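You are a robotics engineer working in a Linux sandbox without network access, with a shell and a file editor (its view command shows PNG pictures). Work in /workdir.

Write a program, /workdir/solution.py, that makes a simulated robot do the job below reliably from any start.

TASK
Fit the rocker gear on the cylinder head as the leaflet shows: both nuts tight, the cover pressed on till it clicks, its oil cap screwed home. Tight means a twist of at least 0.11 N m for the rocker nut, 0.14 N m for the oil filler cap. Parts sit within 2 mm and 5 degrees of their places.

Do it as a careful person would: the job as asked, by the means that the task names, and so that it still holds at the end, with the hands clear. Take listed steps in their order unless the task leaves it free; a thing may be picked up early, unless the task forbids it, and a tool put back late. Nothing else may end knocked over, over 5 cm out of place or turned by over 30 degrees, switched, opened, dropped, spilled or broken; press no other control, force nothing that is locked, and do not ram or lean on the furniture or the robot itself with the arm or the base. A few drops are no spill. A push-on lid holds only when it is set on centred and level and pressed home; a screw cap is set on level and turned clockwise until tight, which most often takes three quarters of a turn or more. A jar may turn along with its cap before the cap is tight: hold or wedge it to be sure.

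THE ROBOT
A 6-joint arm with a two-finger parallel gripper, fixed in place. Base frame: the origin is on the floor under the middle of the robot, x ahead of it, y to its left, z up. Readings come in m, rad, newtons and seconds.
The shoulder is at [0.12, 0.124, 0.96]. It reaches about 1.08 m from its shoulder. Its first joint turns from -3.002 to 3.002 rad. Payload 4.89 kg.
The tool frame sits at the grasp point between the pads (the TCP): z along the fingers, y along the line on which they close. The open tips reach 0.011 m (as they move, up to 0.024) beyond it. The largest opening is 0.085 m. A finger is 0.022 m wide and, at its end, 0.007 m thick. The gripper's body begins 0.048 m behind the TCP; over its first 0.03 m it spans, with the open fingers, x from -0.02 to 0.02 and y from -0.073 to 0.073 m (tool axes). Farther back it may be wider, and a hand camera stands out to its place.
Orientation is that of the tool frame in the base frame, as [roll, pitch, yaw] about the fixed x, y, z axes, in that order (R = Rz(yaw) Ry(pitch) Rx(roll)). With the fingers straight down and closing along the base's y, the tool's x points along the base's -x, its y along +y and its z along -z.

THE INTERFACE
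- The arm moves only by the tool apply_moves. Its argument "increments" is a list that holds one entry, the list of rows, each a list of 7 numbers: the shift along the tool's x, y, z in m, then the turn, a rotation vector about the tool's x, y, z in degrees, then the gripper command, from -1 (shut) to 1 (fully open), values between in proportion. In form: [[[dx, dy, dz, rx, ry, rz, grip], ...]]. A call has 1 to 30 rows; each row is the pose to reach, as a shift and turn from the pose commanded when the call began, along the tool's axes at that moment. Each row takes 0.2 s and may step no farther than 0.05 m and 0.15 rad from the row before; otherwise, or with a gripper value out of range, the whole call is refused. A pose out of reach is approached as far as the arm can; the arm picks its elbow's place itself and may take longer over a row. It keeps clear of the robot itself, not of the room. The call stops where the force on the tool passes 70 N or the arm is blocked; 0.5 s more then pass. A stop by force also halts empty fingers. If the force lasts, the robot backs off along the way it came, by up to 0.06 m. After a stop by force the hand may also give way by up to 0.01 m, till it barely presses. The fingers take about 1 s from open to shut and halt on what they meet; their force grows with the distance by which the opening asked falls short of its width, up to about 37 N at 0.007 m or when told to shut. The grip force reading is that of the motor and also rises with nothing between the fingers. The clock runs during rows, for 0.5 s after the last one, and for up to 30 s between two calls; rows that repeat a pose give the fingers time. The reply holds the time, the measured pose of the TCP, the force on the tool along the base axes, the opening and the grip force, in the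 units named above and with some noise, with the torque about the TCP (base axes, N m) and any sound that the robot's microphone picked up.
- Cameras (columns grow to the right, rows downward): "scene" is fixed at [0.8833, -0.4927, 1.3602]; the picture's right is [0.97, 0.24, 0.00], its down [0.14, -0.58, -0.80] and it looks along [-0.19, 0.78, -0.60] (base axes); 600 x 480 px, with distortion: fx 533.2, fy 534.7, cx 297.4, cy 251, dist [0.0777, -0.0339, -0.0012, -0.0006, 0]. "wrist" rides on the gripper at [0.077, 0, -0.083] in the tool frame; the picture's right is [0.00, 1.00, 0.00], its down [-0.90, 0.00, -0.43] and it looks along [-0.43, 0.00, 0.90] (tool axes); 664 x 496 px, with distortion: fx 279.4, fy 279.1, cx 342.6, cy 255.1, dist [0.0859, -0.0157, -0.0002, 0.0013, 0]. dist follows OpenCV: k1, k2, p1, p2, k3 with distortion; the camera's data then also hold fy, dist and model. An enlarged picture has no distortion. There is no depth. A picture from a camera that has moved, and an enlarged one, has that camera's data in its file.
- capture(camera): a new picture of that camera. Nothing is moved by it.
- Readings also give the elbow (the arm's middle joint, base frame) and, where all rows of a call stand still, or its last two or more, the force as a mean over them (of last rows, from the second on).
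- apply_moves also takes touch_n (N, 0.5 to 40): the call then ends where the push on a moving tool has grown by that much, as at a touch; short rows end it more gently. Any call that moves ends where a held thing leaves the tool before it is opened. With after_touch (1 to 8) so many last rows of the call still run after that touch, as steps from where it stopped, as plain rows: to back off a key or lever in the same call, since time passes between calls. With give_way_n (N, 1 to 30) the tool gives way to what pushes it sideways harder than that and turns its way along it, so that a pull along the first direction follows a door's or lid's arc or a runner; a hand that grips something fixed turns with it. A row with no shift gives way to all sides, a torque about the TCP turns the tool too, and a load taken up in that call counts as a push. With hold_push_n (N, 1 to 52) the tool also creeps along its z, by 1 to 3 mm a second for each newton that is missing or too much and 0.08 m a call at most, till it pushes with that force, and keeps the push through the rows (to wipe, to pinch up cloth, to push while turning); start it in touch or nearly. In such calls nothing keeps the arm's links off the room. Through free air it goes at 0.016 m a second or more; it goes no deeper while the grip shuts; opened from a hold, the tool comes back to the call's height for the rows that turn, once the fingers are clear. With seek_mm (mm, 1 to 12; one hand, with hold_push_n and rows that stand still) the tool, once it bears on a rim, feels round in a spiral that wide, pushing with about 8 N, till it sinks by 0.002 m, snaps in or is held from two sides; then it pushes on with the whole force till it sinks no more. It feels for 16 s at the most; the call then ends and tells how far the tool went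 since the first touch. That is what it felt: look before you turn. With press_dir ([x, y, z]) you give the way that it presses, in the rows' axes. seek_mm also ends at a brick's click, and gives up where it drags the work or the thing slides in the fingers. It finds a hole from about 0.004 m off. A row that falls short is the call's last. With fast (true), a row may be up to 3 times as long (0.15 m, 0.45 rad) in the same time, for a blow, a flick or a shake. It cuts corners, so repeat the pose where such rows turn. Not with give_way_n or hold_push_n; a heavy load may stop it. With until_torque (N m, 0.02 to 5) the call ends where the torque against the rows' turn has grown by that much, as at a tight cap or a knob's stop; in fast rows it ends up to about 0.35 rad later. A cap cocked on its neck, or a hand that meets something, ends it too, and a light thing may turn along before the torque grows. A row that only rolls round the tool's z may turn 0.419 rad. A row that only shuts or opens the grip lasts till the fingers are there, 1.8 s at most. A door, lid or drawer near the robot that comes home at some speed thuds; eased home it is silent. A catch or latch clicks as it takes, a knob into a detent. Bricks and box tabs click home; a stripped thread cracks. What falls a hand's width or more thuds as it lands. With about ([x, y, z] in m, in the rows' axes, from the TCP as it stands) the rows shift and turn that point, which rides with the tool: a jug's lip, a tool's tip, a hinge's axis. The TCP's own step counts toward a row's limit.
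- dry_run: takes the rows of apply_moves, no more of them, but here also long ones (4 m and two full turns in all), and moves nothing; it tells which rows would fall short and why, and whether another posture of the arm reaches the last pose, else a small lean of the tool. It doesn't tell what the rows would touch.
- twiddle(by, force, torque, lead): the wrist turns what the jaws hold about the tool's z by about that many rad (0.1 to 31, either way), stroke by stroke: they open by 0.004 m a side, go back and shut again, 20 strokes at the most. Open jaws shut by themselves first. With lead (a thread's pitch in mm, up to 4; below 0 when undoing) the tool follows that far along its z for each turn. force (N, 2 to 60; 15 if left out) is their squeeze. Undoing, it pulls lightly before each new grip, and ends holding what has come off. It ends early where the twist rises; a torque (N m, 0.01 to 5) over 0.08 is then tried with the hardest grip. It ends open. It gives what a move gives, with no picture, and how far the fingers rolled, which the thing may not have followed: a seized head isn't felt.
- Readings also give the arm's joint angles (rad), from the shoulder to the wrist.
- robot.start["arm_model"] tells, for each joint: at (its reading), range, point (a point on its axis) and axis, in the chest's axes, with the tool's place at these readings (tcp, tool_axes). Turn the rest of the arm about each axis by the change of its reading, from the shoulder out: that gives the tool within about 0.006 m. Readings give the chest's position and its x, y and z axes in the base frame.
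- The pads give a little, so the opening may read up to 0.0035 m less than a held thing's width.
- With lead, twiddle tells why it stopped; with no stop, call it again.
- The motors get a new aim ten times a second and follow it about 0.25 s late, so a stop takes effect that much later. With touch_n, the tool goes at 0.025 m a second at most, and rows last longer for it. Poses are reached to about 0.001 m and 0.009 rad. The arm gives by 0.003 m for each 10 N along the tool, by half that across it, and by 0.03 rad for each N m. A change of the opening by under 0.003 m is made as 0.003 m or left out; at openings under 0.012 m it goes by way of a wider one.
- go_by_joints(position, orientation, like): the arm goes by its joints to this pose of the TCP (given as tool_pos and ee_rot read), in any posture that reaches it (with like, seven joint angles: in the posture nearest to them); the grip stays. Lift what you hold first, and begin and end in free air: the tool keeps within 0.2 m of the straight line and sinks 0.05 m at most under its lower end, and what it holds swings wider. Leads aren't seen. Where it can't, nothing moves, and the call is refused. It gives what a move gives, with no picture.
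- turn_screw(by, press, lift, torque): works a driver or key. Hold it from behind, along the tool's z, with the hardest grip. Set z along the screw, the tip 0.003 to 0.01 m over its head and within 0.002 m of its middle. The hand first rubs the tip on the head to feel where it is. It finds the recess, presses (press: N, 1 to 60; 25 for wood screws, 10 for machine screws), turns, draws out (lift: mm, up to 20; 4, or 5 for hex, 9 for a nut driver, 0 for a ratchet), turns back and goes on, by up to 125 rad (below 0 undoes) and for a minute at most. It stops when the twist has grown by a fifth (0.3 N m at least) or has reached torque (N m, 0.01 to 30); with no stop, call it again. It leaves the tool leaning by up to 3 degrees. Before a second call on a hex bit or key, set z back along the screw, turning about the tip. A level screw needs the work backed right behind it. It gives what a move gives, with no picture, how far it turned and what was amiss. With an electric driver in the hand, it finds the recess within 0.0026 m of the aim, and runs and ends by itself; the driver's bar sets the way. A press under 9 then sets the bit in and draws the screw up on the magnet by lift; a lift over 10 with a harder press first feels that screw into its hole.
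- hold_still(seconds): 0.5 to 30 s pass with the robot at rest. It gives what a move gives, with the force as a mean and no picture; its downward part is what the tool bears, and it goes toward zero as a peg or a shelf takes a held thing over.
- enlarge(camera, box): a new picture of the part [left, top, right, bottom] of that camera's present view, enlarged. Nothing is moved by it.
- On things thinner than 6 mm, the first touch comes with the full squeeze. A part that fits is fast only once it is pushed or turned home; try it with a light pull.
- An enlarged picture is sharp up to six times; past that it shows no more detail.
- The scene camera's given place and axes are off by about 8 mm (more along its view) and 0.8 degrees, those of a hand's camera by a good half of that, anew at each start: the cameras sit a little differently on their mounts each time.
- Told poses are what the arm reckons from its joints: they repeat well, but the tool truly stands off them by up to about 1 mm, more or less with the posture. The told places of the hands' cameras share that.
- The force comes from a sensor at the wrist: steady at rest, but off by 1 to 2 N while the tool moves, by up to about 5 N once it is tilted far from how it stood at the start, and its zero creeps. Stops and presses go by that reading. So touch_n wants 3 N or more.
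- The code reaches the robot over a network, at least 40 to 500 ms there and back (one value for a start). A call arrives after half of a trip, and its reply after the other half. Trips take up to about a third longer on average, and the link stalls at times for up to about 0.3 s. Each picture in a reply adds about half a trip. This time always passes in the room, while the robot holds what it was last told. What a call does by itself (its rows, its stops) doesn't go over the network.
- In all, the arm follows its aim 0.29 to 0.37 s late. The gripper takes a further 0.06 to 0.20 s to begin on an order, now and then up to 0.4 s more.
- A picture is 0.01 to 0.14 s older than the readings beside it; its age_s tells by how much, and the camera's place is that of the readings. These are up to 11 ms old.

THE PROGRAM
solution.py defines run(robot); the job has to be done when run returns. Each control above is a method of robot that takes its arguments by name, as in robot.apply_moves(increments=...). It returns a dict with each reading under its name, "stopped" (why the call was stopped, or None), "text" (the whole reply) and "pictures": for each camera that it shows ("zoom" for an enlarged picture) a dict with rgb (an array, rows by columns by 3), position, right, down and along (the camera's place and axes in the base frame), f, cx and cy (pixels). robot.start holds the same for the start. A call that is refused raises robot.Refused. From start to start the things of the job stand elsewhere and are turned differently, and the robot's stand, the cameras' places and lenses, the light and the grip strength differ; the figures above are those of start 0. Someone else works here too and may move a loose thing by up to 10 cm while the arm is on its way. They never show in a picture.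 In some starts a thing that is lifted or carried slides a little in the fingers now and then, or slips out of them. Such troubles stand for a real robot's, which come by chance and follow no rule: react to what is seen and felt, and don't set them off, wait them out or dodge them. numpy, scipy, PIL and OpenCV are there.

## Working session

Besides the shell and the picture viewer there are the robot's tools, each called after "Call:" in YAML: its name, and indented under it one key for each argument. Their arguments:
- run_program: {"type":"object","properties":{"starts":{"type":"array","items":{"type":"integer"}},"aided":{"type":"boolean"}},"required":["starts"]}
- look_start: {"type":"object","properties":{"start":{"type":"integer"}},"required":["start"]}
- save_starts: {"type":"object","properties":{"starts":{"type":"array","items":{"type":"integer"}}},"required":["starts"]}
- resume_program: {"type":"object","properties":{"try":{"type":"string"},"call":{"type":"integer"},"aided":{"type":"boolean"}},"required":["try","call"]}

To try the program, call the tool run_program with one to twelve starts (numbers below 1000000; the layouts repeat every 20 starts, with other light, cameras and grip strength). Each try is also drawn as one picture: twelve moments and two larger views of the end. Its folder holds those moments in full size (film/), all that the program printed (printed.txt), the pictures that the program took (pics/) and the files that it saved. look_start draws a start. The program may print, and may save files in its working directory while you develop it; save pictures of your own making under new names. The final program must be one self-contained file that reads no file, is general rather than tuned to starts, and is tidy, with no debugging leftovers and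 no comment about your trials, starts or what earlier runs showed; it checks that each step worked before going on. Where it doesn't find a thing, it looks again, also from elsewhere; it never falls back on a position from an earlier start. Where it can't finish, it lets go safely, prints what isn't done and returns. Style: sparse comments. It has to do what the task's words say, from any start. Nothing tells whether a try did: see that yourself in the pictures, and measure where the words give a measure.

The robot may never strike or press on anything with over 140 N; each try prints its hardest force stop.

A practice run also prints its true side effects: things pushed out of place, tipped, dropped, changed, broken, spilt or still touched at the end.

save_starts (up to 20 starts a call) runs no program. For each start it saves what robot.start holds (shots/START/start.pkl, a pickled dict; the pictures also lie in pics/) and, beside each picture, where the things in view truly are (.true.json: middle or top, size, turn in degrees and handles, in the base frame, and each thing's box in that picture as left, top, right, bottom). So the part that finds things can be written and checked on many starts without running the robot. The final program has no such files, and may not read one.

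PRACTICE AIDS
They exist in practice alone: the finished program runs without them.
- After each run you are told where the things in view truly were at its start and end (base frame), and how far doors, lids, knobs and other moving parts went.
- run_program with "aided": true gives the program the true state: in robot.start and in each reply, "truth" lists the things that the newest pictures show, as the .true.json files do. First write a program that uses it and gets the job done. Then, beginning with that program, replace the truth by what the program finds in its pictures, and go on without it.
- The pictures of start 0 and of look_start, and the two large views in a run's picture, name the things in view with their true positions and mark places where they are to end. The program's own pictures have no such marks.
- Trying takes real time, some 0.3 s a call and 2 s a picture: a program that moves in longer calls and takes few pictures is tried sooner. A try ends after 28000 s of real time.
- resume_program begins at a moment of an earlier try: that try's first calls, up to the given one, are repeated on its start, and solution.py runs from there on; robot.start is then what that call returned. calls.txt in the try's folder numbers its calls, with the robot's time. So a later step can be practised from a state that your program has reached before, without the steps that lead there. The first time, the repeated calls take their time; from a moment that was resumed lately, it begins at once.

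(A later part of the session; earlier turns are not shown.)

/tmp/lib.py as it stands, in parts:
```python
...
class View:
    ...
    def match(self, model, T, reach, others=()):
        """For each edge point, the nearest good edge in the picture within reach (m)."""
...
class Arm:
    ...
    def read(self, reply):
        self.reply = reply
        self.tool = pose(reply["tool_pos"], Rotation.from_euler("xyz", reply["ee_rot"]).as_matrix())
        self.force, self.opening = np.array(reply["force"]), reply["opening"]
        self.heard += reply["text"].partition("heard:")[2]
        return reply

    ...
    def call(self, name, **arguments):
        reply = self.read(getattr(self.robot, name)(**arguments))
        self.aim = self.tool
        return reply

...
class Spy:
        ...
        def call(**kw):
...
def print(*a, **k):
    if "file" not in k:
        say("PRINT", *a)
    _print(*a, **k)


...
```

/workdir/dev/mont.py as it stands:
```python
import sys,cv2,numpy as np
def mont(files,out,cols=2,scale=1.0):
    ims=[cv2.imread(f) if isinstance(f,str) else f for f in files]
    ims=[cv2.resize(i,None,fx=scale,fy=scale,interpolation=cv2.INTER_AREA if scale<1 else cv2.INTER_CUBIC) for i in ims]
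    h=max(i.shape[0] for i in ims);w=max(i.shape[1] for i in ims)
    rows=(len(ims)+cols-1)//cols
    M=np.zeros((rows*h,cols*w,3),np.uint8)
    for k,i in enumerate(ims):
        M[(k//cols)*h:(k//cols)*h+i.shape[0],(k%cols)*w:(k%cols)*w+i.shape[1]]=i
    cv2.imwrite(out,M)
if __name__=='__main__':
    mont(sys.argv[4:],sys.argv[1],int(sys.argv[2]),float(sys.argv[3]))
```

Call:
run_program:
  starts: [41,43,44,46]
  aided: true

```text
start 41: the program ran to its end; ended at 4792 s after 2009 calls; force stops 0; side effects: none; picture: runs/013_start41/film.png
truly, at the start (base frame, m): small cylinder head middle [0.644, -0.31, 0.79], turned -131.0 degrees; pushrod guide plate middle [0.5, -0.165, 0.751], turned -90.0 degrees; pushrod middle [0.5, -0.03, 0.772], turned -90.0 degrees; rocker arm middle [0.462, -0.516, 0.74], turned 124.0 degrees; rocker pivot ball middle [0.585, -0.48, 0.745], turned -90.0 degrees; pushrod middle [0.5, -0.085, 0.772], turned -90.0 degrees; rocker arm middle [0.477, -0.686, 0.739], turned 5.0 degrees; rocker pivot ball middle [0.585, -0.54, 0.745], turned -90.0 degrees; cork cover gasket middle [0.65, -0.105, 0.743], turned -90.0 degrees; rocker nut middle [0.445, -0.565, 0.741], turned 121.0 degrees; rocker nut middle [0.748, -0.503, 0.741], turned 141.0 degrees; rocker cover middle [0.671, -0.641, 0.774], turned -15.0 degrees; oil filler cap middle [0.427, -0.056, 0.737], turned 2.0 degrees; cylinder head board middle [0.605, -0.33, 0.741], turned -90.0 degrees
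truly, at the end (base frame, m): small cylinder head middle [0.644, -0.31, 0.79], turned -131.0 degrees; pushrod guide plate middle [0.66, -0.324, 0.807], turned -131.0 degrees; pushrod middle [0.654, -0.346, 0.786], turned -10.0 degrees; rocker arm middle [0.667, -0.3, 0.831], turned -131.0 degrees; rocker pivot ball middle [0.668, -0.301, 0.833], turned -18.0 degrees; pushrod middle [0.683, -0.314, 0.786], turned -98.0 degrees; rocker arm middle [0.637, -0.333, 0.831], turned -130.0 degrees; rocker pivot ball middle [0.639, -0.334, 0.833], turned 17.0 degrees; cork cover gasket middle [0.634, -0.318, 0.801], turned 48.0 degrees; rocker nut middle [0.639, -0.334, 0.848], turned -108.0 degrees; rocker nut middle [0.667, -0.301, 0.848], turned -108.0 degrees; rocker cover middle [0.485, -0.63, 0.774], turned 20.0 degrees; oil filler cap middle [0.486, -0.429, 0.74], turned -9.0 degrees; cylinder head board middle [0.605, -0.33, 0.741], turned -90.0 degrees
the part left the fingers; trying again
the part left the fingers; trying again
there is no way to grip the pushrod; trying again
the part left the fingers; trying again
there is no way to grip the pushrod; trying again
there is no way to grip the pushrod; trying again
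there is no way to grip the pushrod; trying again
the part left the fingers; trying again
the part left the fingers; trying again
the part left the fingers; trying again
there is no way to grip the pivot ball; trying again
there is no way to grip the pivot ball; trying again
the part left the fingers; trying again
the part left the fingers; trying again
the part left the fingers; trying again
the part left the fingers; trying again
the part left the fingers; trying again
the part left the fingers; trying again
the rocker cover doesn't go in; trying again
the rocker cover doesn't go in; trying again
the rocker cover doesn't go in; trying again
the rocker cover doesn't go in; trying again
the rocker cover doesn't go in; trying again
the rocker cover doesn't go in; trying again
the rocker cover doesn't go in; trying again
the part left the fingers; trying again
the oil cap doesn't go in; trying again
the oil cap doesn't go in; trying again
the oil cap doesn't go in; trying again
the oil cap doesn't go in; trying again
the oil cap doesn't go in; trying again
the oil cap doesn't go in; trying again
the oil cap doesn't go in; trying again

start 43: the program ran to its end; ended at 2930 s after 949 calls; force stops 0; side effects: ohv pushrod1 on the floor; picture: runs/013_start43/film.png
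truly, at the start (base frame, m): small cylinder head middle [0.632, 0.178, 0.79], turned 130.0 degrees; pushrod guide plate middle [0.47, 0.166, 0.751], turned -45.0 degrees; pushrod middle [0.375, 0.262, 0.772], turned -45.0 degrees; rocker arm middle [0.83, 0.121, 0.74], turned -164.0 degrees; rocker pivot ball middle [0.753, 0.004, 0.745], turned -45.0 degrees; pushrod middle [0.414, 0.223, 0.772], turned -45.0 degrees; rocker arm middle [0.796, 0.042, 0.74], turned 47.0 degrees; rocker pivot ball middle [0.795, -0.039, 0.745], turned -45.0 degrees; cork cover gasket middle [0.534, 0.315, 0.743], turned -45.0 degrees; rocker nut middle [0.753, -0.18, 0.741], turned -21.0 degrees; rocker nut middle [0.74, 0.042, 0.741], turned 58.0 degrees; rocker cover middle [0.876, -0.214, 0.771], turned -163.0 degrees; oil filler cap middle [0.53, 0.035, 0.74], turned -56.0 degrees
truly, at the end (base frame, m): small cylinder head middle [0.632, 0.178, 0.79], turned 130.0 degrees; pushrod middle [0.458, 0.234, 0.736], turned -108.0 degrees; pushrod middle [0.268, 0.132, 0.004], turned -49.0 degrees; cork cover gasket middle [0.539, 0.32, 0.743], turned -45.0 degrees; rocker cover middle [0.625, 0.173, 0.837], turned -50.0 degrees; oil filler cap middle [0.625, 0.173, 0.879], turned 94.0 degrees; cylinder head board middle [0.661, 0.124, 0.741], turned -45.0 degrees; cylinder head leaflet middle [0.915, 0.311, 0.853], turned -47.0 degrees
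the part left the fingers; trying again
the part left the fingers; trying again
there is no way to grip the pushrod; trying again
there is no way to grip the pushrod; trying again
the arm was stopped: out of reach; trying again
the arm was stopped: out of reach; trying again
the arm was stopped: out of reach; trying again
the arm was stopped: out of reach; trying again
the arm was stopped: out of reach; trying again
the part left the fingers; trying again
there is no way to grip the pushrod; trying again
there is no way to grip the pushrod; trying again
there is no way to grip the pushrod; trying again
there is no way to grip the pushrod; trying again
there is no way to grip the pushrod; trying again
there is no way to grip the pushrod; trying again
there is no way to grip the pushrod; trying again
the part left the fingers; trying again
the part left the fingers; trying again
the part left the fingers; trying again
there is no way to grip the pivot ball; trying again
there is no way to grip the pivot ball; trying again
there is no way to grip the pivot ball; trying again
there is no way to grip the pivot ball; trying again
there is no way to grip the pivot ball; trying again
there is no way to grip the pivot ball; trying again
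the part left the fingers; trying again
there is no way to grip the pivot ball; trying again
there is no way to grip the pivot ball; trying again
the fingers missed the pivot ball; trying again
there is no way to grip the pivot ball; trying again
there is no way to grip the pivot ball; trying again
there is no way to grip the pivot ball; trying again
the part left the fingers; trying again
the part left the fingers; trying again
the fingers missed the rocker nut; trying again
the part left the fingers; trying again
the part left the fingers; trying again
the part left the fingers; trying again

start 44: the program ran to its end; ended at 5712 s after 2303 calls; force stops 0; side effects: pressed on dr g thermostats with the arm or base; picture: runs/013_start44/film.png
truly, at the start (base frame, m): small cylinder head middle [0.726, 0.196, 0.79], turned 38.0 degrees; pushrod guide plate middle [0.506, 0.202, 0.751], turned -45.0 degrees; pushrod middle [0.41, 0.297, 0.772], turned -45.0 degrees; rocker arm middle [0.813, 0.09, 0.74], turned 149.0 degrees; rocker pivot ball middle [0.788, 0.039, 0.745], turned -45.0 degrees; pushrod middle [0.449, 0.258, 0.772], turned -45.0 degrees; rocker arm middle [0.816, -0.072, 0.74], turned -123.0 degrees; rocker pivot ball middle [0.831, -0.004, 0.745], turned -45.0 degrees; cork cover gasket middle [0.569, 0.35, 0.743], turned -45.0 degrees; rocker nut middle [0.759, -0.141, 0.741], turned 164.0 degrees; rocker nut middle [0.879, -0.158, 0.741], turned -76.0 degrees; rocker cover middle [0.986, -0.001, 0.774], turned -64.0 degrees; oil filler cap middle [0.639, -0.035, 0.737], turned -107.0 degrees
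truly, at the end (base frame, m): small cylinder head middle [0.727, 0.196, 0.79], turned 38.0 degrees; pushrod guide plate middle [0.713, 0.213, 0.807], turned -142.0 degrees; pushrod middle [0.41, 0.297, 0.772], turned -45.0 degrees; rocker arm middle [0.702, 0.192, 0.824], turned 35.0 degrees; rocker pivot ball middle [0.691, 0.206, 0.821], turned 34.0 degrees; pushrod middle [0.502, 0.248, 0.772], turned -66.0 degrees; rocker arm middle [0.737, 0.219, 0.824], turned 35.0 degrees; rocker pivot ball middle [0.737, 0.219, 0.827], turned 19.0 degrees; cork cover gasket middle [0.711, 0.194, 0.799], turned -142.0 degrees; rocker nut middle [0.702, 0.192, 0.848], turned -38.0 degrees; rocker nut middle [0.737, 0.219, 0.848], turned -37.0 degrees; rocker cover middle [0.823, -0.137, 0.774], turned -172.0 degrees; oil filler cap middle [0.691, 0.065, 0.74], turned -11.0 degrees; cylinder head board middle [0.697, 0.159, 0.741], turned -45.0 degrees; cylinder head leaflet middle [0.908, 0.406, 0.853], turned -38.0 degrees
he pushrod; trying again
there is no way to grip the pushrod; trying again
the arm was stopped: stopped in row 20: the arm was blocked; the commanded pose is now the measured one; trying again
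there is no way to grip the pushrod; trying again
there is no way to grip the pushrod; trying again
there is no way to grip the pushrod; trying again
the arm was stopped: out of reach; trying again
the arm was stopped: out of reach; trying again
the arm was stopped: out of reach; trying again
the arm was stopped: out of reach; trying again
the part left the fingers; trying again
the part left the fingers; trying again
the part left the fingers; trying again
the part left the fingers; trying again
there is no way to grip the pivot ball; trying again
there is no way to grip the pivot ball; trying again
there is no way to grip the pivot ball; trying again
there is no way to grip the pivot ball; trying again
there is no way to grip the pivot ball; trying again
there is no way to grip the pivot ball; trying again
the part left the fingers; trying again
there is no way to grip the pivot ball; trying again
there is no way to grip the pivot ball; trying again
there is no way to grip the pivot ball; trying again
there is no way to grip the pivot ball; trying again
there is no way to grip the pivot ball; trying again
there is no way to grip the pivot ball; trying again
the part left the fingers; trying again
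the part left the fingers; trying again
the part left the fingers; trying again
the part left the fingers; trying again
there is no way to grip the gasket; trying again
there is no way to grip the gasket; trying again
there is no way to grip the gasket; trying again
there is no way to grip the gasket; trying again
there is no way to grip the gasket; trying again
there is no way to grip the gasket; trying again
the part left the fingers; trying again
the rocker cover doesn't go in; trying again
the rocker cover doesn't go in; trying again
the rocker cover doesn't go in; trying again
the rocker cover doesn't go in; trying again
the rocker cover doesn't go in; trying again
the rocker cover doesn't go in; trying again
the rocker cover doesn't go in; trying again
the part left the fingers; trying again
the oil cap doesn't go in; trying again
the oil cap doesn't go in; trying again
the part left the fingers; trying again
the oil cap doesn't go in; trying again
the oil cap doesn't go in; trying again
the part left the fingers; trying again
the part left the fingers; trying again

start 46: the program ran to its end; ended at 5496 s after 2270 calls; force stops 0; side effects: none; picture: runs/013_start46/film.png
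truly, at the start (base frame, m): small cylinder head middle [0.74, 0.188, 0.79], turned 26.0 degrees; pushrod guide plate middle [0.506, 0.202, 0.751], turned -45.0 degrees; pushrod middle [0.41, 0.297, 0.772], turned -45.0 degrees; rocker arm middle [0.894, -0.121, 0.74], turned 36.0 degrees; rocker pivot ball middle [0.788, 0.039, 0.745], turned -45.0 degrees; pushrod middle [0.449, 0.258, 0.772], turned -45.0 degrees; rocker arm middle [0.761, -0.017, 0.74], turned 19.0 degrees; rocker pivot ball middle [0.831, -0.004, 0.745], turned -45.0 degrees; cork cover gasket middle [0.569, 0.35, 0.743], turned -45.0 degrees; rocker nut middle [0.928, -0.067, 0.741], turned -61.0 degrees; rocker nut middle [0.814, -0.155, 0.741], turned -31.0 degrees; rocker cover middle [0.931, 0.065, 0.774], turned -137.0 degrees; oil filler cap middle [0.324, 0.291, 0.737], turned 83.0 degrees
truly, at the end (base frame, m): small cylinder head middle [0.74, 0.188, 0.79], turned 26.0 degrees; cork cover gasket middle [0.724, 0.19, 0.799], turned 27.0 degrees; rocker cover middle [0.584, 0.102, 0.774], turned -154.0 degrees; oil filler cap middle [0.824, -0.138, 0.74], turned 54.0 degrees
the part left the fingers; trying again
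the part left the fingers; trying again
there is no way to grip the pushrod; trying again
there is no way to grip the pushrod; trying again
there is no way to grip the pushrod; trying again
there is no way to grip the pushrod; trying again
there is no way to grip the pushrod; trying again
there is no way to grip the pushrod; trying again
there is no way to grip the pushrod; trying again
the part left the fingers; trying again
the part left the fingers; trying again
the part left the fingers; trying again
the part left the fingers; trying again
there is no way to grip the pivot ball; trying again
there is no way to grip the pivot ball; trying again
there is no way to grip the pivot ball; trying again
there is no way to grip the pivot ball; trying again
there is no way to grip the pivot ball; trying again
there is no way to grip the pivot ball; trying again
the part left the fingers; trying again
the part left the fingers; trying again
the part left the fingers; trying again
the part left the fingers; trying again
the part left the fingers; trying again
there is no way to grip the gasket; trying again
there is no way to grip the gasket; trying again
there is no way to grip the gasket; trying again
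there is no way to grip the gasket; trying again
there is no way to grip the gasket; trying again
there is no way to grip the gasket; trying again
the part left the fingers; trying again
the rocker cover doesn't go in; trying again
the rocker cover doesn't go in; trying again
the rocker cover doesn't go in; trying again
the rocker cover doesn't go in; trying again
the rocker cover doesn't go in; trying again
the rocker cover doesn't go in; trying again
the rocker cover doesn't go in; trying again
the part left the fingers; trying again
the oil cap doesn't go in; trying again
the oil cap doesn't go in; trying again
the oil cap doesn't go in; trying again
the oil cap doesn't go in; trying again
the oil cap doesn't go in; trying again
the oil cap doesn't go in; trying again
the oil cap doesn't go in; trying again
```

```bash
cd /workdir
for s in 41 43 44 46; do echo "--- $s"; grep -E "DROP|END|STUCK" runs/013_start$s/log.txt | cut -c1-120; done; tail -1 runs/013_start41/log.txt
```

```text
--- 41
[36 102s] DROP guide plate at [-128.  -68.   45.] height 35 step 0.02 from head 161
[82 209s] DROP pushrod at [-173.  -48.   75.] height 35 step 0.02 from head 185
[154 389s] DROP pushrod at [-238.  -72.  150.] height 110 step 0.04 from head 254
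[252 642s] DROP rocker arm at [ 153. -112.  118.] height 110 step 0.04 from head 232
[303 753s] DROP rocker arm at [265. -86.  45.] height 35 step 0.02 from head 306
[349 853s] DROP pivot ball at [150. -20.  40.] height 35 step 0.02 from head 176
[465 1197s] DROP pivot ball at [193. -15.  40.] height 35 step 0.02 from head 216
[551 1365s] DROP rocker nut at [  92. -109.   45.] height 35 step 0.02 from head 188
[603 1623s] DROP rocker nut at [ 235. -160.   45.] height 35 step 0.02 from head 323
[655 1878s] DROP gasket at [-225.   45.  112.] height 110 step 0.04 from head 211
[717 2033s] STUCK the gasket isn't to be found
[730 2060s] DROP rocker cover at [167.  57. 152.] height 110 step 0.04 from head 181
[1248 2965s] STUCK the rocker cover doesn't stay in its place
[1287 3060s] DROP oil cap at [  95. -113.  119.] height 110 step 0.04 from head 192
[2001 4771s] STUCK the oil cap doesn't stay in its place
[2009 4792s] END real 6958 cpu 717 MB 297
--- 43
[36 98s] DROP guide plate at [-165. -104.   45.] height 35 step 0.02 from head 155
[82 204s] DROP pushrod at [-244. -105.  150.] height 110 step 0.04 from head 217
[153 408s] STUCK the pushrod doesn't stay in its place
[166 434s] DROP pushrod at [-267.  -88.   91.] height 51 step 0.02 from head 231
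[223 613s] STUCK the pushrod doesn't stay in its place
[237 658s] DROP rocker arm at [109. 109.  43.] height 35 step 0.02 from head 196
[314 816s] DROP rocker arm at [115.  33. 118.] height 110 step 0.04 from head 173
[366 926s] DROP pivot ball at [133. -18.  40.] height 35 step 0.02 from head 194
[444 1235s] STUCK the pivot ball doesn't stay in its place
[457 1294s] DROP pivot ball at [119. -11.  40.] height 35 step 0.02 from head 180
[617 1856s] STUCK the pivot ball doesn't stay in its place
[630 1883s] DROP rocker nut at [113.  -3.  45.] height 35 step 0.02 from head 173
[682 2134s] DROP rocker nut at [ 262. -142.  120.] height 110 step 0.04 from head 356
[810 2563s] DROP gasket at [-225.   46.  112.] height 110 step 0.04 from head 170
[839 2642s] STUCK the gasket isn't to be found
[853 2676s] DROP rocker cover at [354. -80.  85.] height 36 step 0.02 from head 418
[909 2790s] DROP oil cap at [ -30. -154.   44.] height 35 step 0.02 from head 167
[949 2930s] END real 5080 cpu 1943 MB 340
--- 44
[36 102s] DROP guide plate at [-155.  -95.  120.] height 110 step 0.04 from head 201
[82 204s] DROP pushrod at [-200.  -76.   75.] height 35 step 0.02 from head 225
[221 640s] STUCK the pushrod doesn't stay in its place
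[389 1123s] STUCK the pushrod doesn't stay in its place
[402 1152s] DROP rocker arm at [133.  34.  43.] height 35 step 0.02 from head 147
[602 1530s] STUCK the rocker arm doesn't stay in its place
[617 1560s] DROP rocker arm at [237. -71.  43.] height 35 step 0.02 from head 279
[725 1779s] DROP pivot ball at [122. -12. 115.] height 110 step 0.04 from head 148
[926 2362s] STUCK the pivot ball doesn't stay in its place
[939 2420s] DROP pivot ball at [147.   7. 115.] height 110 step 0.04 from head 165
[1019 2745s] STUCK the pivot ball doesn't stay in its place
[1032 2804s] DROP rocker nut at [ 204. -131.  119.] height 110 step 0.04 from head 282
[1084 3056s] DROP rocker nut at [337. -87.  44.] height 35 step 0.02 from head 375
[1176 3386s] DROP gasket at [-211.   48.   53.] height 51 step 0.02 from head 197
[1263 3671s] STUCK the gasket doesn't stay in its place
[1276 3714s] DROP rocker cover at [296.  89. 153.] height 110 step 0.04 from head 312
[1811 4583s] STUCK the rocker cover doesn't stay in its place
[1831 4629s] DROP oil cap at [  69. -118.   50.] height 35 step 0.02 from head 183
[2300 5706s] STUCK the oil cap doesn't stay in its place
[2303 5712s] END real 9081 cpu 2568 MB 386
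--- 46
[36 98s] DROP guide plate at [-156.  -96.   45.] height 35 step 0.02 from head 218
[82 206s] DROP pushrod at [-201.  -76.   91.] height 51 step 0.02 from head 241
[201 587s] STUCK the pushrod doesn't stay in its place
[214 620s] DROP pushrod at [-300. -105.   91.] height 51 step 0.02 from head 341
[262 726s] DROP rocker arm at [155. -70.  43.] height 35 step 0.02 from head 195
[479 1152s] STUCK the rocker arm doesn't stay in its place
[492 1179s] DROP rocker arm at [216.  -9.  75.] height 67 step 0.02 from head 222
[559 1332s] DROP pivot ball at [118.  -9. 115.] height 110 step 0.04 from head 132
[656 1689s] STUCK the pivot ball doesn't stay in its place
[669 1746s] DROP pivot ball at [210. -20.  64.] height 59 step 0.02 from head 221
[779 2002s] DROP rocker nut at [289.   7. 119.] height 110 step 0.04 from head 291
[831 2259s] DROP rocker nut at [185. -53.  44.] height 35 step 0.02 from head 212
[883 2512s] DROP gasket at [-167.   53.   37.] height 35 step 0.02 from head 169
[952 2756s] STUCK the gasket doesn't stay in its place
[965 2798s] DROP rocker cover at [214.  96.  77.] height 35 step 0.02 from head 216
[1508 3694s] STUCK the rocker cover doesn't stay in its place
[1548 3790s] DROP oil cap at [232. -81.  44.] height 35 step 0.02 from head 266
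[2262 5474s] STUCK the oil cap doesn't stay in its place
[2270 5496s] END real 9025 cpu 2050 MB 336
[2009 4792s] END real 6958 cpu 717 MB 297
```

```bash
cd /workdir && cat > dev/drops.py <<'EOF'
import re,sys,glob
for f in sys.argv[1:]:
    L=open(f).read().split('\n'); print('---',f)
    for i,l in enumerate(L):
        m=re.match(r'\[(\d+) (\d+)s\] DROP (.*) at \[(.*?)\] height (\d+) step (\S+)',l)
        if not m: continue
        name=m[3]; at=[float(x) for x in m[4].split()]
        out='?'
        for k in L[i+1:]:
            if 'DROP' in k or '=====' in k: break
            n=re.match(r'\[(\d+) (\d+)s\] locate '+name+r' True q (\S+) credits (.*) pts.* at \[(.*?)\] yaw \S+ tilt (\S+) (.*) cpu',k)
            if n:
                p=[float(x) for x in n[5].split()]
                out='%3ds later %s moved %.0f z %.0f tilt %s q %s | %s'%(int(n[2])-int(m[2]),n[1],((p[0]-at[0])**2+(p[1]-at[1])**2)**.5,p[2],n[6],n[3],re.sub(r'yaw \S+ ','',n[7]).replace('true-est','')); break
        print(m[1],name.split()[-1],'h',m[5],'v',m[6],'->',out)
EOF
python3 dev/drops.py runs/013_*/log.txt
```

```text
--- runs/013_start41/log.txt
36 plate h 35 v 0.02 ->  35s later 49 moved 2 z 14 tilt 15.9 q 0.71/0.62 |  [-0.1 -0.8  0.2] tilt 16
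82 pushrod h 35 v 0.02 ->  41s later 99 moved 146 z 2 tilt 90.0 q 0.96/0.52 |  [ 19.  134.8   2.2] tilt 90
154 pushrod h 110 v 0.04 ->  25s later 167 moved 52 z 2 tilt 90.0 q 0.55/0.35 |  [ 0.7 -0.   2.4] tilt 90
252 arm h 110 v 0.04 ->  35s later 269 moved 19 z 8 tilt 0.0 q 0.69/0.66 |  [-0.1 -0.2  0.6] tilt 0
303 arm h 35 v 0.02 ->  28s later 316 moved 12 z 8 tilt 0.0 q 0.74/0.68 |  [ 0.1 -0.9  0.5] tilt 0
349 ball h 35 v 0.02 ->  56s later 372 moved 182 z -5 tilt 103.1 q 0.95/0.92 |  [  -3.4 -182.6   18.8] tilt 0
465 ball h 35 v 0.02 ->  29s later 478 moved 1 z 6 tilt 0.0 q 0.88/0.86 |  [-0.4 -0.4  0.2] tilt 0
551 nut h 35 v 0.02 ->  27s later 564 moved 4 z 10 tilt 0.0 q 0.84/0.80 |  [ 0.1 -0.4 -0.2] tilt 0
603 nut h 35 v 0.02 ->  27s later 616 moved 4 z 10 tilt 0.0 q 0.86/0.84 |  [-0.6 -1.   0.1] tilt 0
655 gasket h 110 v 0.04 ->  56s later 676 moved 15 z 12 tilt 0.0 q 0.55/0.38 |  [ 0.3  8.1 -0.2] tilt 0
730 cover h 110 v 0.04 ->  43s later 745 moved 29 z 42 tilt 0.0 q 0.77/0.72 |  [ 0.  -0.9  0.7] tilt 0
1287 cap h 110 v 0.04 ->  25s later 1300 moved 4 z 8 tilt 1.8 q 0.54/0.46 |  [-0.1 -0.5  0.5] tilt 0
--- runs/013_start43/log.txt
36 plate h 35 v 0.02 ->  36s later 49 moved 2 z 20 tilt 0.0 q 0.83/0.79 |  [ 0.6 -0.  -0.4] tilt 0
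82 pushrod h 110 v 0.04 ->  78s later 112 moved 150 z -3 tilt 93.4 q 0.93/0.93 |  [-128.5   51.5   73.4] tilt 4
166 pushrod h 51 v 0.02 ->  31s later 181 moved 52 z 4 tilt 90.0 q 0.87/0.49 |  [1.2 0.2 0.2] tilt 90
237 arm h 35 v 0.02 ->  29s later 250 moved 2 z 8 tilt 0.0 q 0.72/0.70 |  [ 0.7 -0.1  0.8] tilt 0
314 arm h 110 v 0.04 ->  36s later 329 moved 11 z 8 tilt 0.0 q 0.75/0.71 |  [ 0.3 -0.8  0. ] tilt 0
366 ball h 35 v 0.02 ->  26s later 379 moved 3 z 5 tilt 0.0 q 0.88/0.87 |  [ 0.6 -0.7  0.5] tilt 0
457 ball h 35 v 0.02 ->  30s later 470 moved 263 z -5 tilt 91.5 q 0.75/0.25 |  [-168.3  190.6   10.7] tilt 0
630 nut h 35 v 0.02 ->  26s later 643 moved 2 z 9 tilt 0.0 q 0.86/0.83 |  [ 0.9 -0.9  0. ] tilt 0
682 nut h 110 v 0.04 ->  28s later 695 moved 35 z 8 tilt 90.0 q 0.85/0.83 |  [ 0.4 -1.   0.3] tilt 90
810 gasket h 110 v 0.04 -> ?
853 cover h 36 v 0.02 ->  32s later 866 moved 9 z 42 tilt 0.0 q 0.78/0.73 |  [ 0.6 -1.   0.1] tilt 0
909 cap h 35 v 0.02 ->  30s later 922 moved 2 z 9 tilt 0.0 q 0.53/0.51 |  [ 0.3  0.1 -0.2] tilt 0
--- runs/013_start44/log.txt
36 plate h 110 v 0.04 ->  31s later 49 moved 7 z 19 tilt 0.0 q 0.86/0.83 |  [-0.1 -0.1 -0.8] tilt 0
82 pushrod h 35 v 0.02 ->  25s later 95 moved 264 z 6 tilt 90.0 q 0.92/0.31 |  [ -82.6 -250.8   33.7] tilt 0
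402 arm h 35 v 0.02 ->  28s later 415 moved 1 z 8 tilt 0.0 q 0.75/0.69 |  [-0.4 -0.4 -0.8] tilt 0
617 arm h 35 v 0.02 ->  29s later 630 moved 2 z 8 tilt 0.0 q 0.75/0.73 |  [ 0.2  0.4 -0.8] tilt 0
725 ball h 110 v 0.04 ->  36s later 742 moved 18 z 8 tilt 70.0 q 0.47/0.37 |  [ 2.6  0.5 -2. ] tilt 90
939 ball h 110 v 0.04 ->  34s later 954 moved 20 z 6 tilt 1.9 q 0.77/0.70 |  [-0.6  0.  -1. ] tilt 0
1032 nut h 110 v 0.04 ->  28s later 1045 moved 7 z 10 tilt 0.0 q 0.85/0.80 |  [-0.1 -0.2 -1.3] tilt 0
1084 nut h 35 v 0.02 ->  25s later 1097 moved 2 z 10 tilt 0.0 q 0.88/0.85 |  [-0.8  0.3 -1.3] tilt 0
1176 gasket h 51 v 0.02 ->  54s later 1197 moved 4 z 12 tilt 0.0 q 0.62/0.41 |  [ 7.6 -6.2 -1.2] tilt 0
1276 cover h 110 v 0.04 ->  35s later 1289 moved 16 z 42 tilt 0.0 q 0.75/0.71 |  [ 0.3 -0.6 -0.5] tilt 0
1831 cap h 35 v 0.02 ->  25s later 1844 moved 13 z 8 tilt 1.8 q 0.57/0.52 |  [-0.3 -0.  -0.8] tilt 0
--- runs/013_start46/log.txt
36 plate h 35 v 0.02 ->  33s later 49 moved 7 z 20 tilt 0.0 q 0.84/0.82 |  [ 0.3 -0.  -0.8] tilt 0
82 pushrod h 51 v 0.02 ->  77s later 113 moved 460 z 23 tilt 0.0 q 0.93/0.93 |  [-397.2  220.3   17.3] tilt 0
214 pushrod h 51 v 0.02 ->  31s later 229 moved 51 z 4 tilt 90.0 q 0.86/0.53 |  [ 0.3  0.1 -0.7] tilt 90
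262 arm h 35 v 0.02 ->  28s later 275 moved 1 z 8 tilt 0.0 q 0.73/0.69 |  [-0.5  0.3 -0.3] tilt 0
492 arm h 67 v 0.02 ->  31s later 505 moved 15 z 10 tilt 90.0 q 0.75/0.58 |  [ 0.6  0.5 -0.4] tilt 90
559 ball h 110 v 0.04 ->  27s later 572 moved 7 z 8 tilt 100.3 q 0.68/0.57 |  [ 0.7 -0.1 -0.6] tilt 90
669 ball h 59 v 0.02 ->  82s later 702 moved 32 z 4 tilt 180.0 q 0.85/0.81 |  [0.2 0.1 0.7] tilt 180
779 nut h 110 v 0.04 ->  27s later 792 moved 11 z 9 tilt 0.0 q 0.76/0.70 |  [ 0.4  0.6 -0.3] tilt 0
831 nut h 35 v 0.02 ->  27s later 844 moved 8 z 10 tilt 0.0 q 0.87/0.85 |  [ 0.1 -0.1 -0.7] tilt 0
883 gasket h 35 v 0.02 ->  20s later 892 moved 13 z 8 tilt 5.8 q 0.57/0.35 |  [-7.8  4.   0.5] tilt 6
965 cover h 35 v 0.02 ->  36s later 978 moved 6 z 42 tilt 0.0 q 0.77/0.64 |  [0.1 0.3 0.2] tilt 0
1548 cap h 35 v 0.02 ->  29s later 1561 moved 6 z 8 tilt 2.4 q 0.57/0.52 |  [-0.1  0.1 -0.2] tilt 0
```

```bash
cd /workdir && cat > dev/ov.sh <<'EOF'
#!/bin/bash
# usage: dev/ov.sh cols scale run:call[:tag] ...   -> /tmp/a.jpg
cols=$1; scale=$2; shift 2; files=()
for a in "$@"; do IFS=: read r c t <<< "$a"; files+=($(ls /workdir/runs/*$r/ov$(printf %04d $c)?_${t}*.jpg)); done
python3 /workdir/dev/mont.py /tmp/a.jpg $cols $scale "${files[@]}"
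EOF
chmod +x dev/ov.sh; dev/ov.sh 6 0.45 013_start41:99 013_start41:372 013_start43:112 013_start43:470 013_start44:95 013_start46:113 013_start41:676 013_start44:1197 013_start46:892; grep -hE "^\[(99|372) " runs/013_start41/log.txt | grep locate | cut -c1-200;  grep -hE "^\[(112|470) " runs/013_start43/log.txt | grep locate| cut -c1-200; grep -hE "^\[(95) " runs/013_start44/log.txt | grep locate| cut -c1-200;grep -hE "^\[(113) " runs/013_start46/log.txt | grep locate| cut -c1-200
```

```text
[99 250s] locate pushrod True q 0.96/0.52 credits 0.60@90 0.10@88 pts 220 at [-28.4 -25.    2.4] yaw -46.1 tilt 90.0 true-est [ 19.  134.8   2.2] yaw -107.0 tilt 90 cpu 3.4
[372 909s] locate pivot ball True q 0.95/0.92 credits 0.54@103 0.45@61 pts 34 at [-31.7 -16.6  -5.2] yaw -129.4 tilt 103.1 true-est [  -3.4 -182.6   18.8] yaw -55.0 tilt 0 cpu 1.9
[112 282s] locate pushrod True q 0.93/0.93 credits 0.54@93 0.06@94 0.00@5 pts 24 at [-105.1  -49.2   -3. ] yaw -140.0 tilt 93.4 true-est [-128.5   51.5   73.4] yaw -17.0 tilt 4 cpu 4.3
[470 1324s] locate pivot ball True q 0.75/0.25 credits 0.55@92 0.44@90 -0.05@180 pts 167 at [381.3 -28.1  -5.2] yaw 108.8 tilt 91.5 true-est [-168.3  190.6   10.7] yaw -15.0 tilt 0 cpu 2.1
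[95 229s] locate pushrod True q 0.92/0.31 credits 0.51@90 0.47@90 pts 246 at [-319.2  160.1    5.8] yaw 39.1 tilt 90.0 true-est [ -82.6 -250.8   33.7] yaw -66.0 tilt 0 cpu 2.1
[113 283s] locate pushrod True q 0.93/0.93 credits 0.51@0 0.42@90 0.34@90 pts 45 at [241.   52.5  22.9] yaw 0.0 tilt 0.0 true-est [-397.2  220.3   17.3] yaw -90.0 tilt 0 cpu 2.4
```

View /tmp/a.jpg

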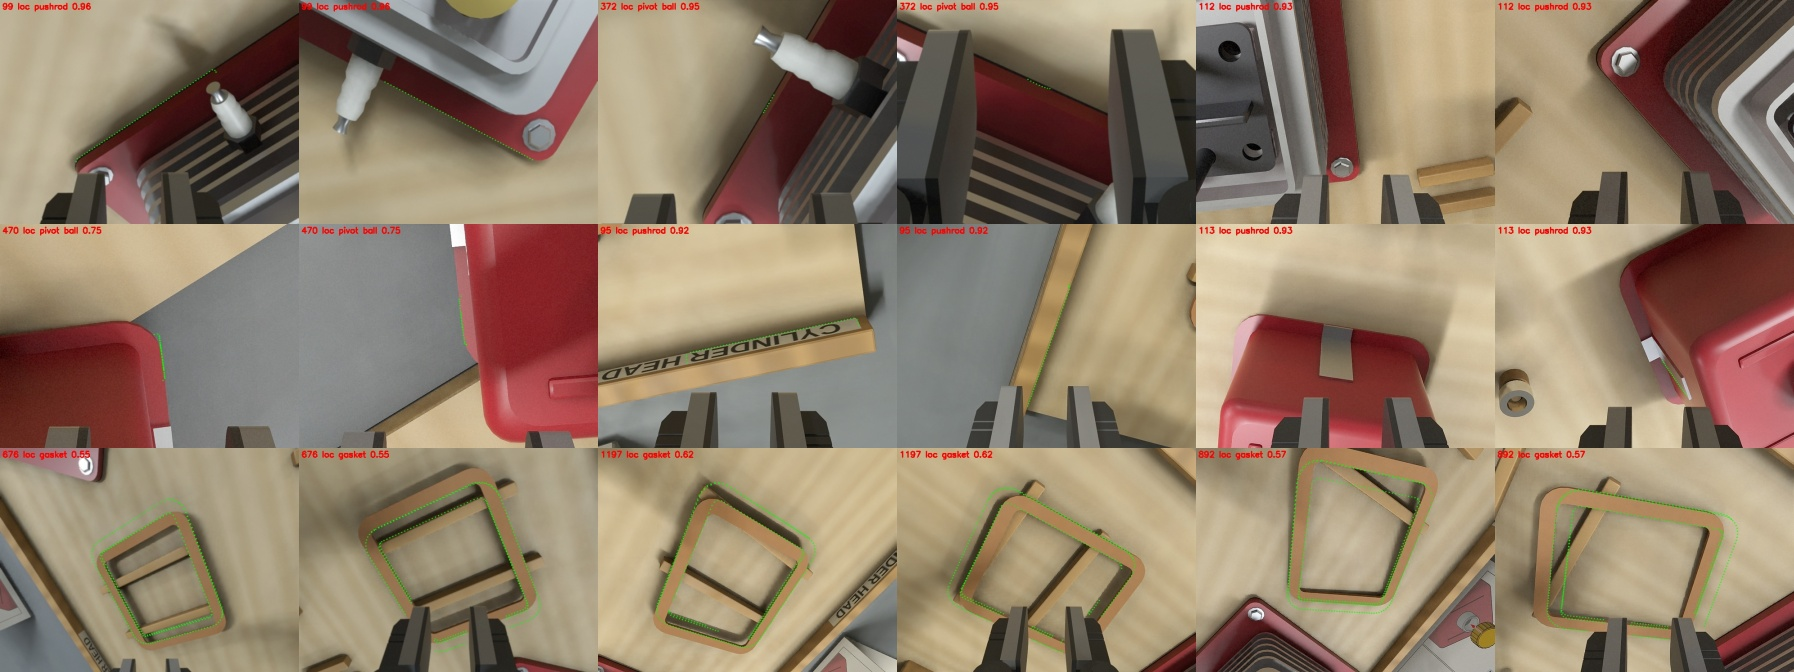

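```bash
cd /workdir && ls runs/013_start41/pics | sed -n 60,66p; show(){ awk -v a=$2 -v b=$3 '{n=substr($1,2)+0} n>=a && n<=b' runs/013_start$1/log.txt | grep -v -E "  \. |close_in|lower|plan: none" | sed -E 's/ cpu.*//; s/true-est/T/; s/credits/c/' | cut -c1-175; echo; }; show 41 82 128; show 43 166 185; show 44 82 97; show 46 82 105
```

```text
094_zoom.png
097_zoom.json
097_zoom.png
1002_zoom.json
1002_zoom.png
1008_zoom.json
1008_zoom.png
[82 209s] picked o 6.80 g 43 in hand (0.05 0.00 92.15 | 90.0 -155.9 -0.0) shows ['gasket 0.84/380', 'pushrod 0.35/9', 'cap 0.67/167', 'pushrod 0.94/199']
[82 209s] DROP pushrod at [-173.  -48.   75.] height 35 step 0.02 from head 185
[83 212s] PRINT the part left the fingers; trying again
[89 222s] locate pushrod False q 0.20/0.17 c  pts 251 at [-108.3    7.7   40. ] yaw 1.0 tilt 2.7 T [-13.6  54.8 -35.5] yaw -107.0 tilt 90
[91 224s] recognise pushrod 1.53 1.00 0.80 (-155.36 30.14 3.41 | 90.4 -11.3 -11.8) T [ 2.6 -2.4  1.7] yaw -107.0 tilt 90
[95 235s] locate pushrod False q 0.57/0.12 c 0.39@90 -0.09@33 pts 511 at [-165.6   -7.2    3.1] yaw 68.2 tilt 90.0 T [ 1.3 -2.5  1.4] yaw -107.0 tilt 90
[99 250s] locate pushrod True q 0.96/0.52 c 0.60@90 0.10@88 pts 220 at [-28.4 -25.    2.4] yaw -46.1 tilt 90.0 T [ 19.  134.8   2.2] yaw -107.0 tilt 90
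[99 250s] SEEK pushrod True
[99 250s] PRINT there is no way to grip the pushrod; trying again
[107 282s] locate pushrod False q 0.43/0.21 c 0.34@90 pts 465 at [-26.9 -24.6   9.6] yaw 144.8 tilt 90.0 T [ 18.6 136.2  -5. ] yaw -107.0 tilt 90
[109 286s] recognise pushrod 1.35 1.07 0.84 0.61 (-150.43 28.80 3.45 | 87.5 -13.2 -13.9) T [ 3.4  0.8 -0.1] yaw -107.0 tilt 90
[113 297s] locate pushrod True q 0.75/0.27 c 0.54@89 0.53@90 pts 517 at [-164.2   -5.2    2.2] yaw -105.4 tilt 88.6 T [-0.7 -1.1  2.3] yaw -107.0 tilt 90
[113 297s] SEEK pushrod True
[113 297s] plan (0.00 20.81 85.16 | 107.3 107.3 -33.8) w 7.0 spare 8 lean 54/35 roll 2.85/2.17 stretch 0.331
[120 317s] picked o 6.80 g 43 in hand (31.94 0.00 81.75 | -107.3 -107.3 33.8) shows ['gasket 0.86/510', 'ball 0.55/40', 'pushrod 0.54/258']
[122 323s] sight  ROD q [0.83 0.85 0.85 0.82 0.81] n 170 moved(tool) [-0.03  0.61  0.1  -0.23  0.05  0.61]  T [1.2 0.9 1.1] yaw -96.0 tilt 179
[124 327s] sight SLID ROD q [0.70 0.64 0.65 0.59 0.85 0.66] n 169 moved(tool) [ 2.47  0.29 -3.68 -0.18 -2.16  0.52] head [ 0.08 -0.13 -0.02 -0.  ] T [-3.3 -3.2 -1.4] yaw -96.0

[166 434s] picked o 6.80 g 41 in hand (0.31 0.00 91.85 | 23.5 -178.5 -0.0) shows ['gasket 0.84/488', 'pushrod 0.83/76', 'cap 0.73/139', 'gasket 0.83/394', 'cap 0.71/152', 'gas
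[166 434s] DROP pushrod at [-267.  -88.   91.] height 51 step 0.02 from head 231
[167 436s] PRINT the part left the fingers; trying again
[175 451s] locate pushrod False q 0.57/0.20 c 0.41@90 pts 474 at [-221.1  -66.     1.4] yaw -91.1 tilt 90.0 T [2.6 0.7 2.9] yaw -108.0 tilt 90
[177 455s] recognise pushrod 1.41 0.98 0.96 (-256.60 -83.44 3.34 | 53.7 90.3 89.3) T [ 1.6 -0.8  1.4] yaw -108.0 tilt 90
[181 465s] locate pushrod True q 0.87/0.49 c 0.72@90 0.47@90 pts 519 at [-220.5  -64.7    4.1] yaw 66.1 tilt 90.0 T [1.2 0.2 0.2] yaw -108.0 tilt 90
[181 465s] SEEK pushrod True
[181 465s] PRINT there is no way to grip the pushrod; trying again

[82 204s] picked o 6.90 g 42 in hand (-0.17 0.00 91.91 | 90.0 -155.9 -0.0) shows ['gasket 0.85/514', 'pushrod 0.43/11', 'pushrod 0.96/192']
[82 204s] DROP pushrod at [-200.  -76.   75.] height 35 step 0.02 from head 225
[83 206s] PRINT the part left the fingers; trying again
[89 215s] locate pushrod False q 0.12/0.00 c  pts 153 at [-143.8  -25.8    0.4] yaw -0.7 tilt 94.5 T [-75.    4.7  39.1] yaw -66.0 tilt 0
[91 217s] recognise pushrod 0.84 0.61 (-347.29 152.73 3.59 | 68.4 74.0 71.6) T [ -87.9 -239.4   37.2] yaw -66.0 tilt 0
[95 229s] locate pushrod True q 0.92/0.31 c 0.51@90 0.47@90 pts 246 at [-319.2  160.1    5.8] yaw 39.1 tilt 90.0 T [ -82.6 -250.8   33.7] yaw -66.0 tilt 0
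[95 229s] SEEK pushrod True
[95 229s] PRINT there is no way to grip the pushrod; trying again

[82 206s] picked o 6.80 g 40 in hand (-0.21 0.00 92.05 | 23.5 -178.5 -0.0) shows ['gasket 0.85/529', 'pushrod 0.39/10', 'cap 0.82/188', 'pushrod 0.95/189']
[82 206s] DROP pushrod at [-201.  -76.   91.] height 51 step 0.02 from head 241
[83 208s] PRINT the part left the fingers; trying again
[89 218s] locate pushrod False q 0.10/0.03 c  pts 215 at [-158.5  -63.4    3.6] yaw -45.2 tilt 90.0 T [-32.8  19.8  36.6] yaw -90.0 tilt 0
[91 220s] recognise pushrod 0.70 (-269.33 161.19 3.54 | 73.0 -63.9 -63.5) T [ -81.4 -241.7   36.9] yaw -90.0 tilt 0
[95 232s] locate pushrod False q 0.54/0.13 c 0.14@83 0.09@90 -0.13@11 pts 317 at [-298.   156.9    8. ] yaw 33.5 tilt 83.5 T [ -89.9 -234.7   32.2] yaw -90.0 tilt 0
[97 237s] recognise pushrod 0.76 (3.43 150.57 3.58 | 67.4 -74.4 -72.7) T [-273.2  -47.9   37.5] yaw -90.0 tilt 0
[101 250s] locate pushrod False q 0.61/0.06 c 0.39@94 0.32@90 0.17@27 pts 519 at [-27.1 155.1  17.1] yaw -143.2 tilt 93.6 T [-280.1  -41.8   23.1] yaw -90.0 tilt 0
[103 256s] recognise pushrod 0.55 (139.69 -77.50 3.49 | 79.6 50.8 50.5) T [-247.4  278.2   36.9] yaw -90.0 tilt 0
```

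```bash
cd /workdir && python3 dev/mont.py /tmp/a.jpg 4 0.7 runs/013_start41/ov0095?_loc.jpg runs/013_start43/ov0175?_loc.jpg runs/013_start43/ov0181?_loc.jpg runs/013_start44/pics/091_zoom.png runs/013_start46/pics/091_zoom.png; ls runs/013_start44/pics | grep -E "^09"
```

```text
090_zoom.json
090_zoom.png
092_zoom.json
092_zoom.png
095_zoom.json
095_zoom.png
098_zoom.json
098_zoom.png[ WARN:0@0.022] global loadsave.cpp:275 findDecoder imread_('runs/013_start44/pics/091_zoom.png'): can't open/read file: check file path/integrity
[ WARN:0@0.022] global loadsave.cpp:275 findDecoder imread_('runs/013_start46/pics/091_zoom.png'): can't open/read file: check file path/integrity
Traceback (most recent call last):
  File "/workdir/dev/mont.py", line 12, in <module>
    mont(sys.argv[4:],sys.argv[1],int(sys.argv[2]),float(sys.argv[3]))
    ~~~~^^^^^^^^^^^^^^^^^^^^^^^^^^^^^^^^^^^^^^^^^^^^^^^^^^^^^^^^^^^^^^
  File "/workdir/dev/mont.py", line 4, in mont
    ims=[cv2.resize(i,None,fx=scale,fy=scale,interpolation=cv2.INTER_AREA if scale<1 else cv2.INTER_CUBIC) for i in ims]
         ~~~~~~~~~~^^^^^^^^^^^^^^^^^^^^^^^^^^^^^^^^^^^^^^^^^^^^^^^^^^^^^^^^^^^^^^^^^^^^^^^^^^^^^^^^^^^^^^^
cv2.error: OpenCV(4.12.0) /io/opencv/modules/imgproc/src/resize.cpp:4208: error: (-215:Assertion failed) !ssize.empty() in function 'resize'
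```

View /tmp/a.jpg

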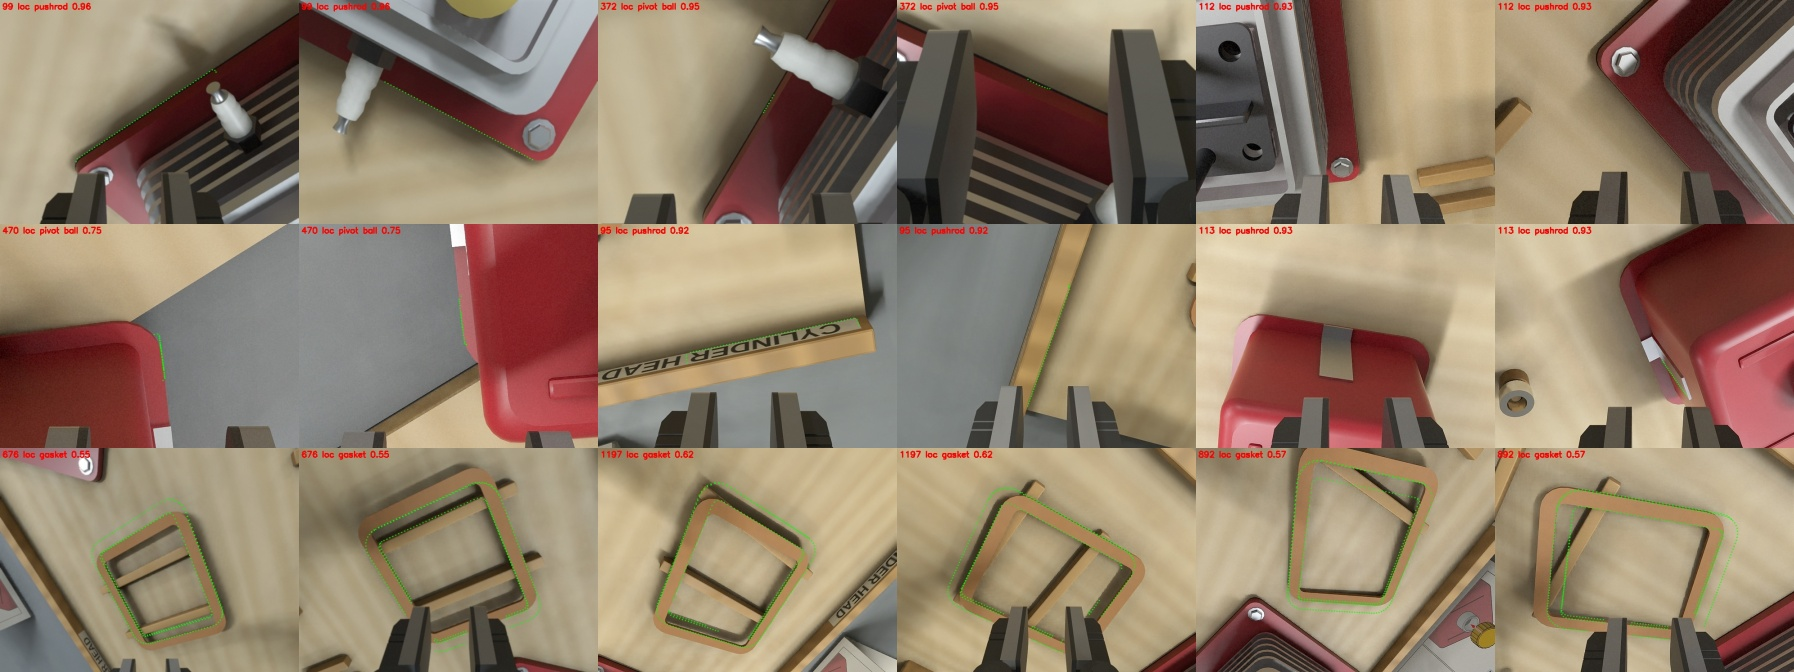

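```bash
cd /workdir && python3 dev/mont.py /tmp/a.jpg 4 0.7 runs/013_start41/ov0095?_loc.jpg runs/013_start43/ov0175?_loc.jpg runs/013_start43/ov0181?_loc.jpg runs/013_start44/pics/090_zoom.png runs/013_start46/pics/090_zoom.png; sed -n 84,93p runs/013_start44/calls.txt
```

```text
84 207.9 s apply_moves
85 209.9 s apply_moves
86 212.1 s apply_moves
87 212.3 s enlarge
88 214.7 s apply_moves
89 214.8 s enlarge
90 217.4 s apply_moves
91 217.5 s enlarge
92 222.8 s apply_moves
93 222.9 s enlarge[ WARN:0@0.045] global loadsave.cpp:275 findDecoder imread_('runs/013_start46/pics/090_zoom.png'): can't open/read file: check file path/integrity
Traceback (most recent call last):
  File "/workdir/dev/mont.py", line 12, in <module>
    mont(sys.argv[4:],sys.argv[1],int(sys.argv[2]),float(sys.argv[3]))
    ~~~~^^^^^^^^^^^^^^^^^^^^^^^^^^^^^^^^^^^^^^^^^^^^^^^^^^^^^^^^^^^^^^
  File "/workdir/dev/mont.py", line 4, in mont
    ims=[cv2.resize(i,None,fx=scale,fy=scale,interpolation=cv2.INTER_AREA if scale<1 else cv2.INTER_CUBIC) for i in ims]
         ~~~~~~~~~~^^^^^^^^^^^^^^^^^^^^^^^^^^^^^^^^^^^^^^^^^^^^^^^^^^^^^^^^^^^^^^^^^^^^^^^^^^^^^^^^^^^^^^^
cv2.error: OpenCV(4.12.0) /io/opencv/modules/imgproc/src/resize.cpp:4208: error: (-215:Assertion failed) !ssize.empty() in function 'resize'
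```

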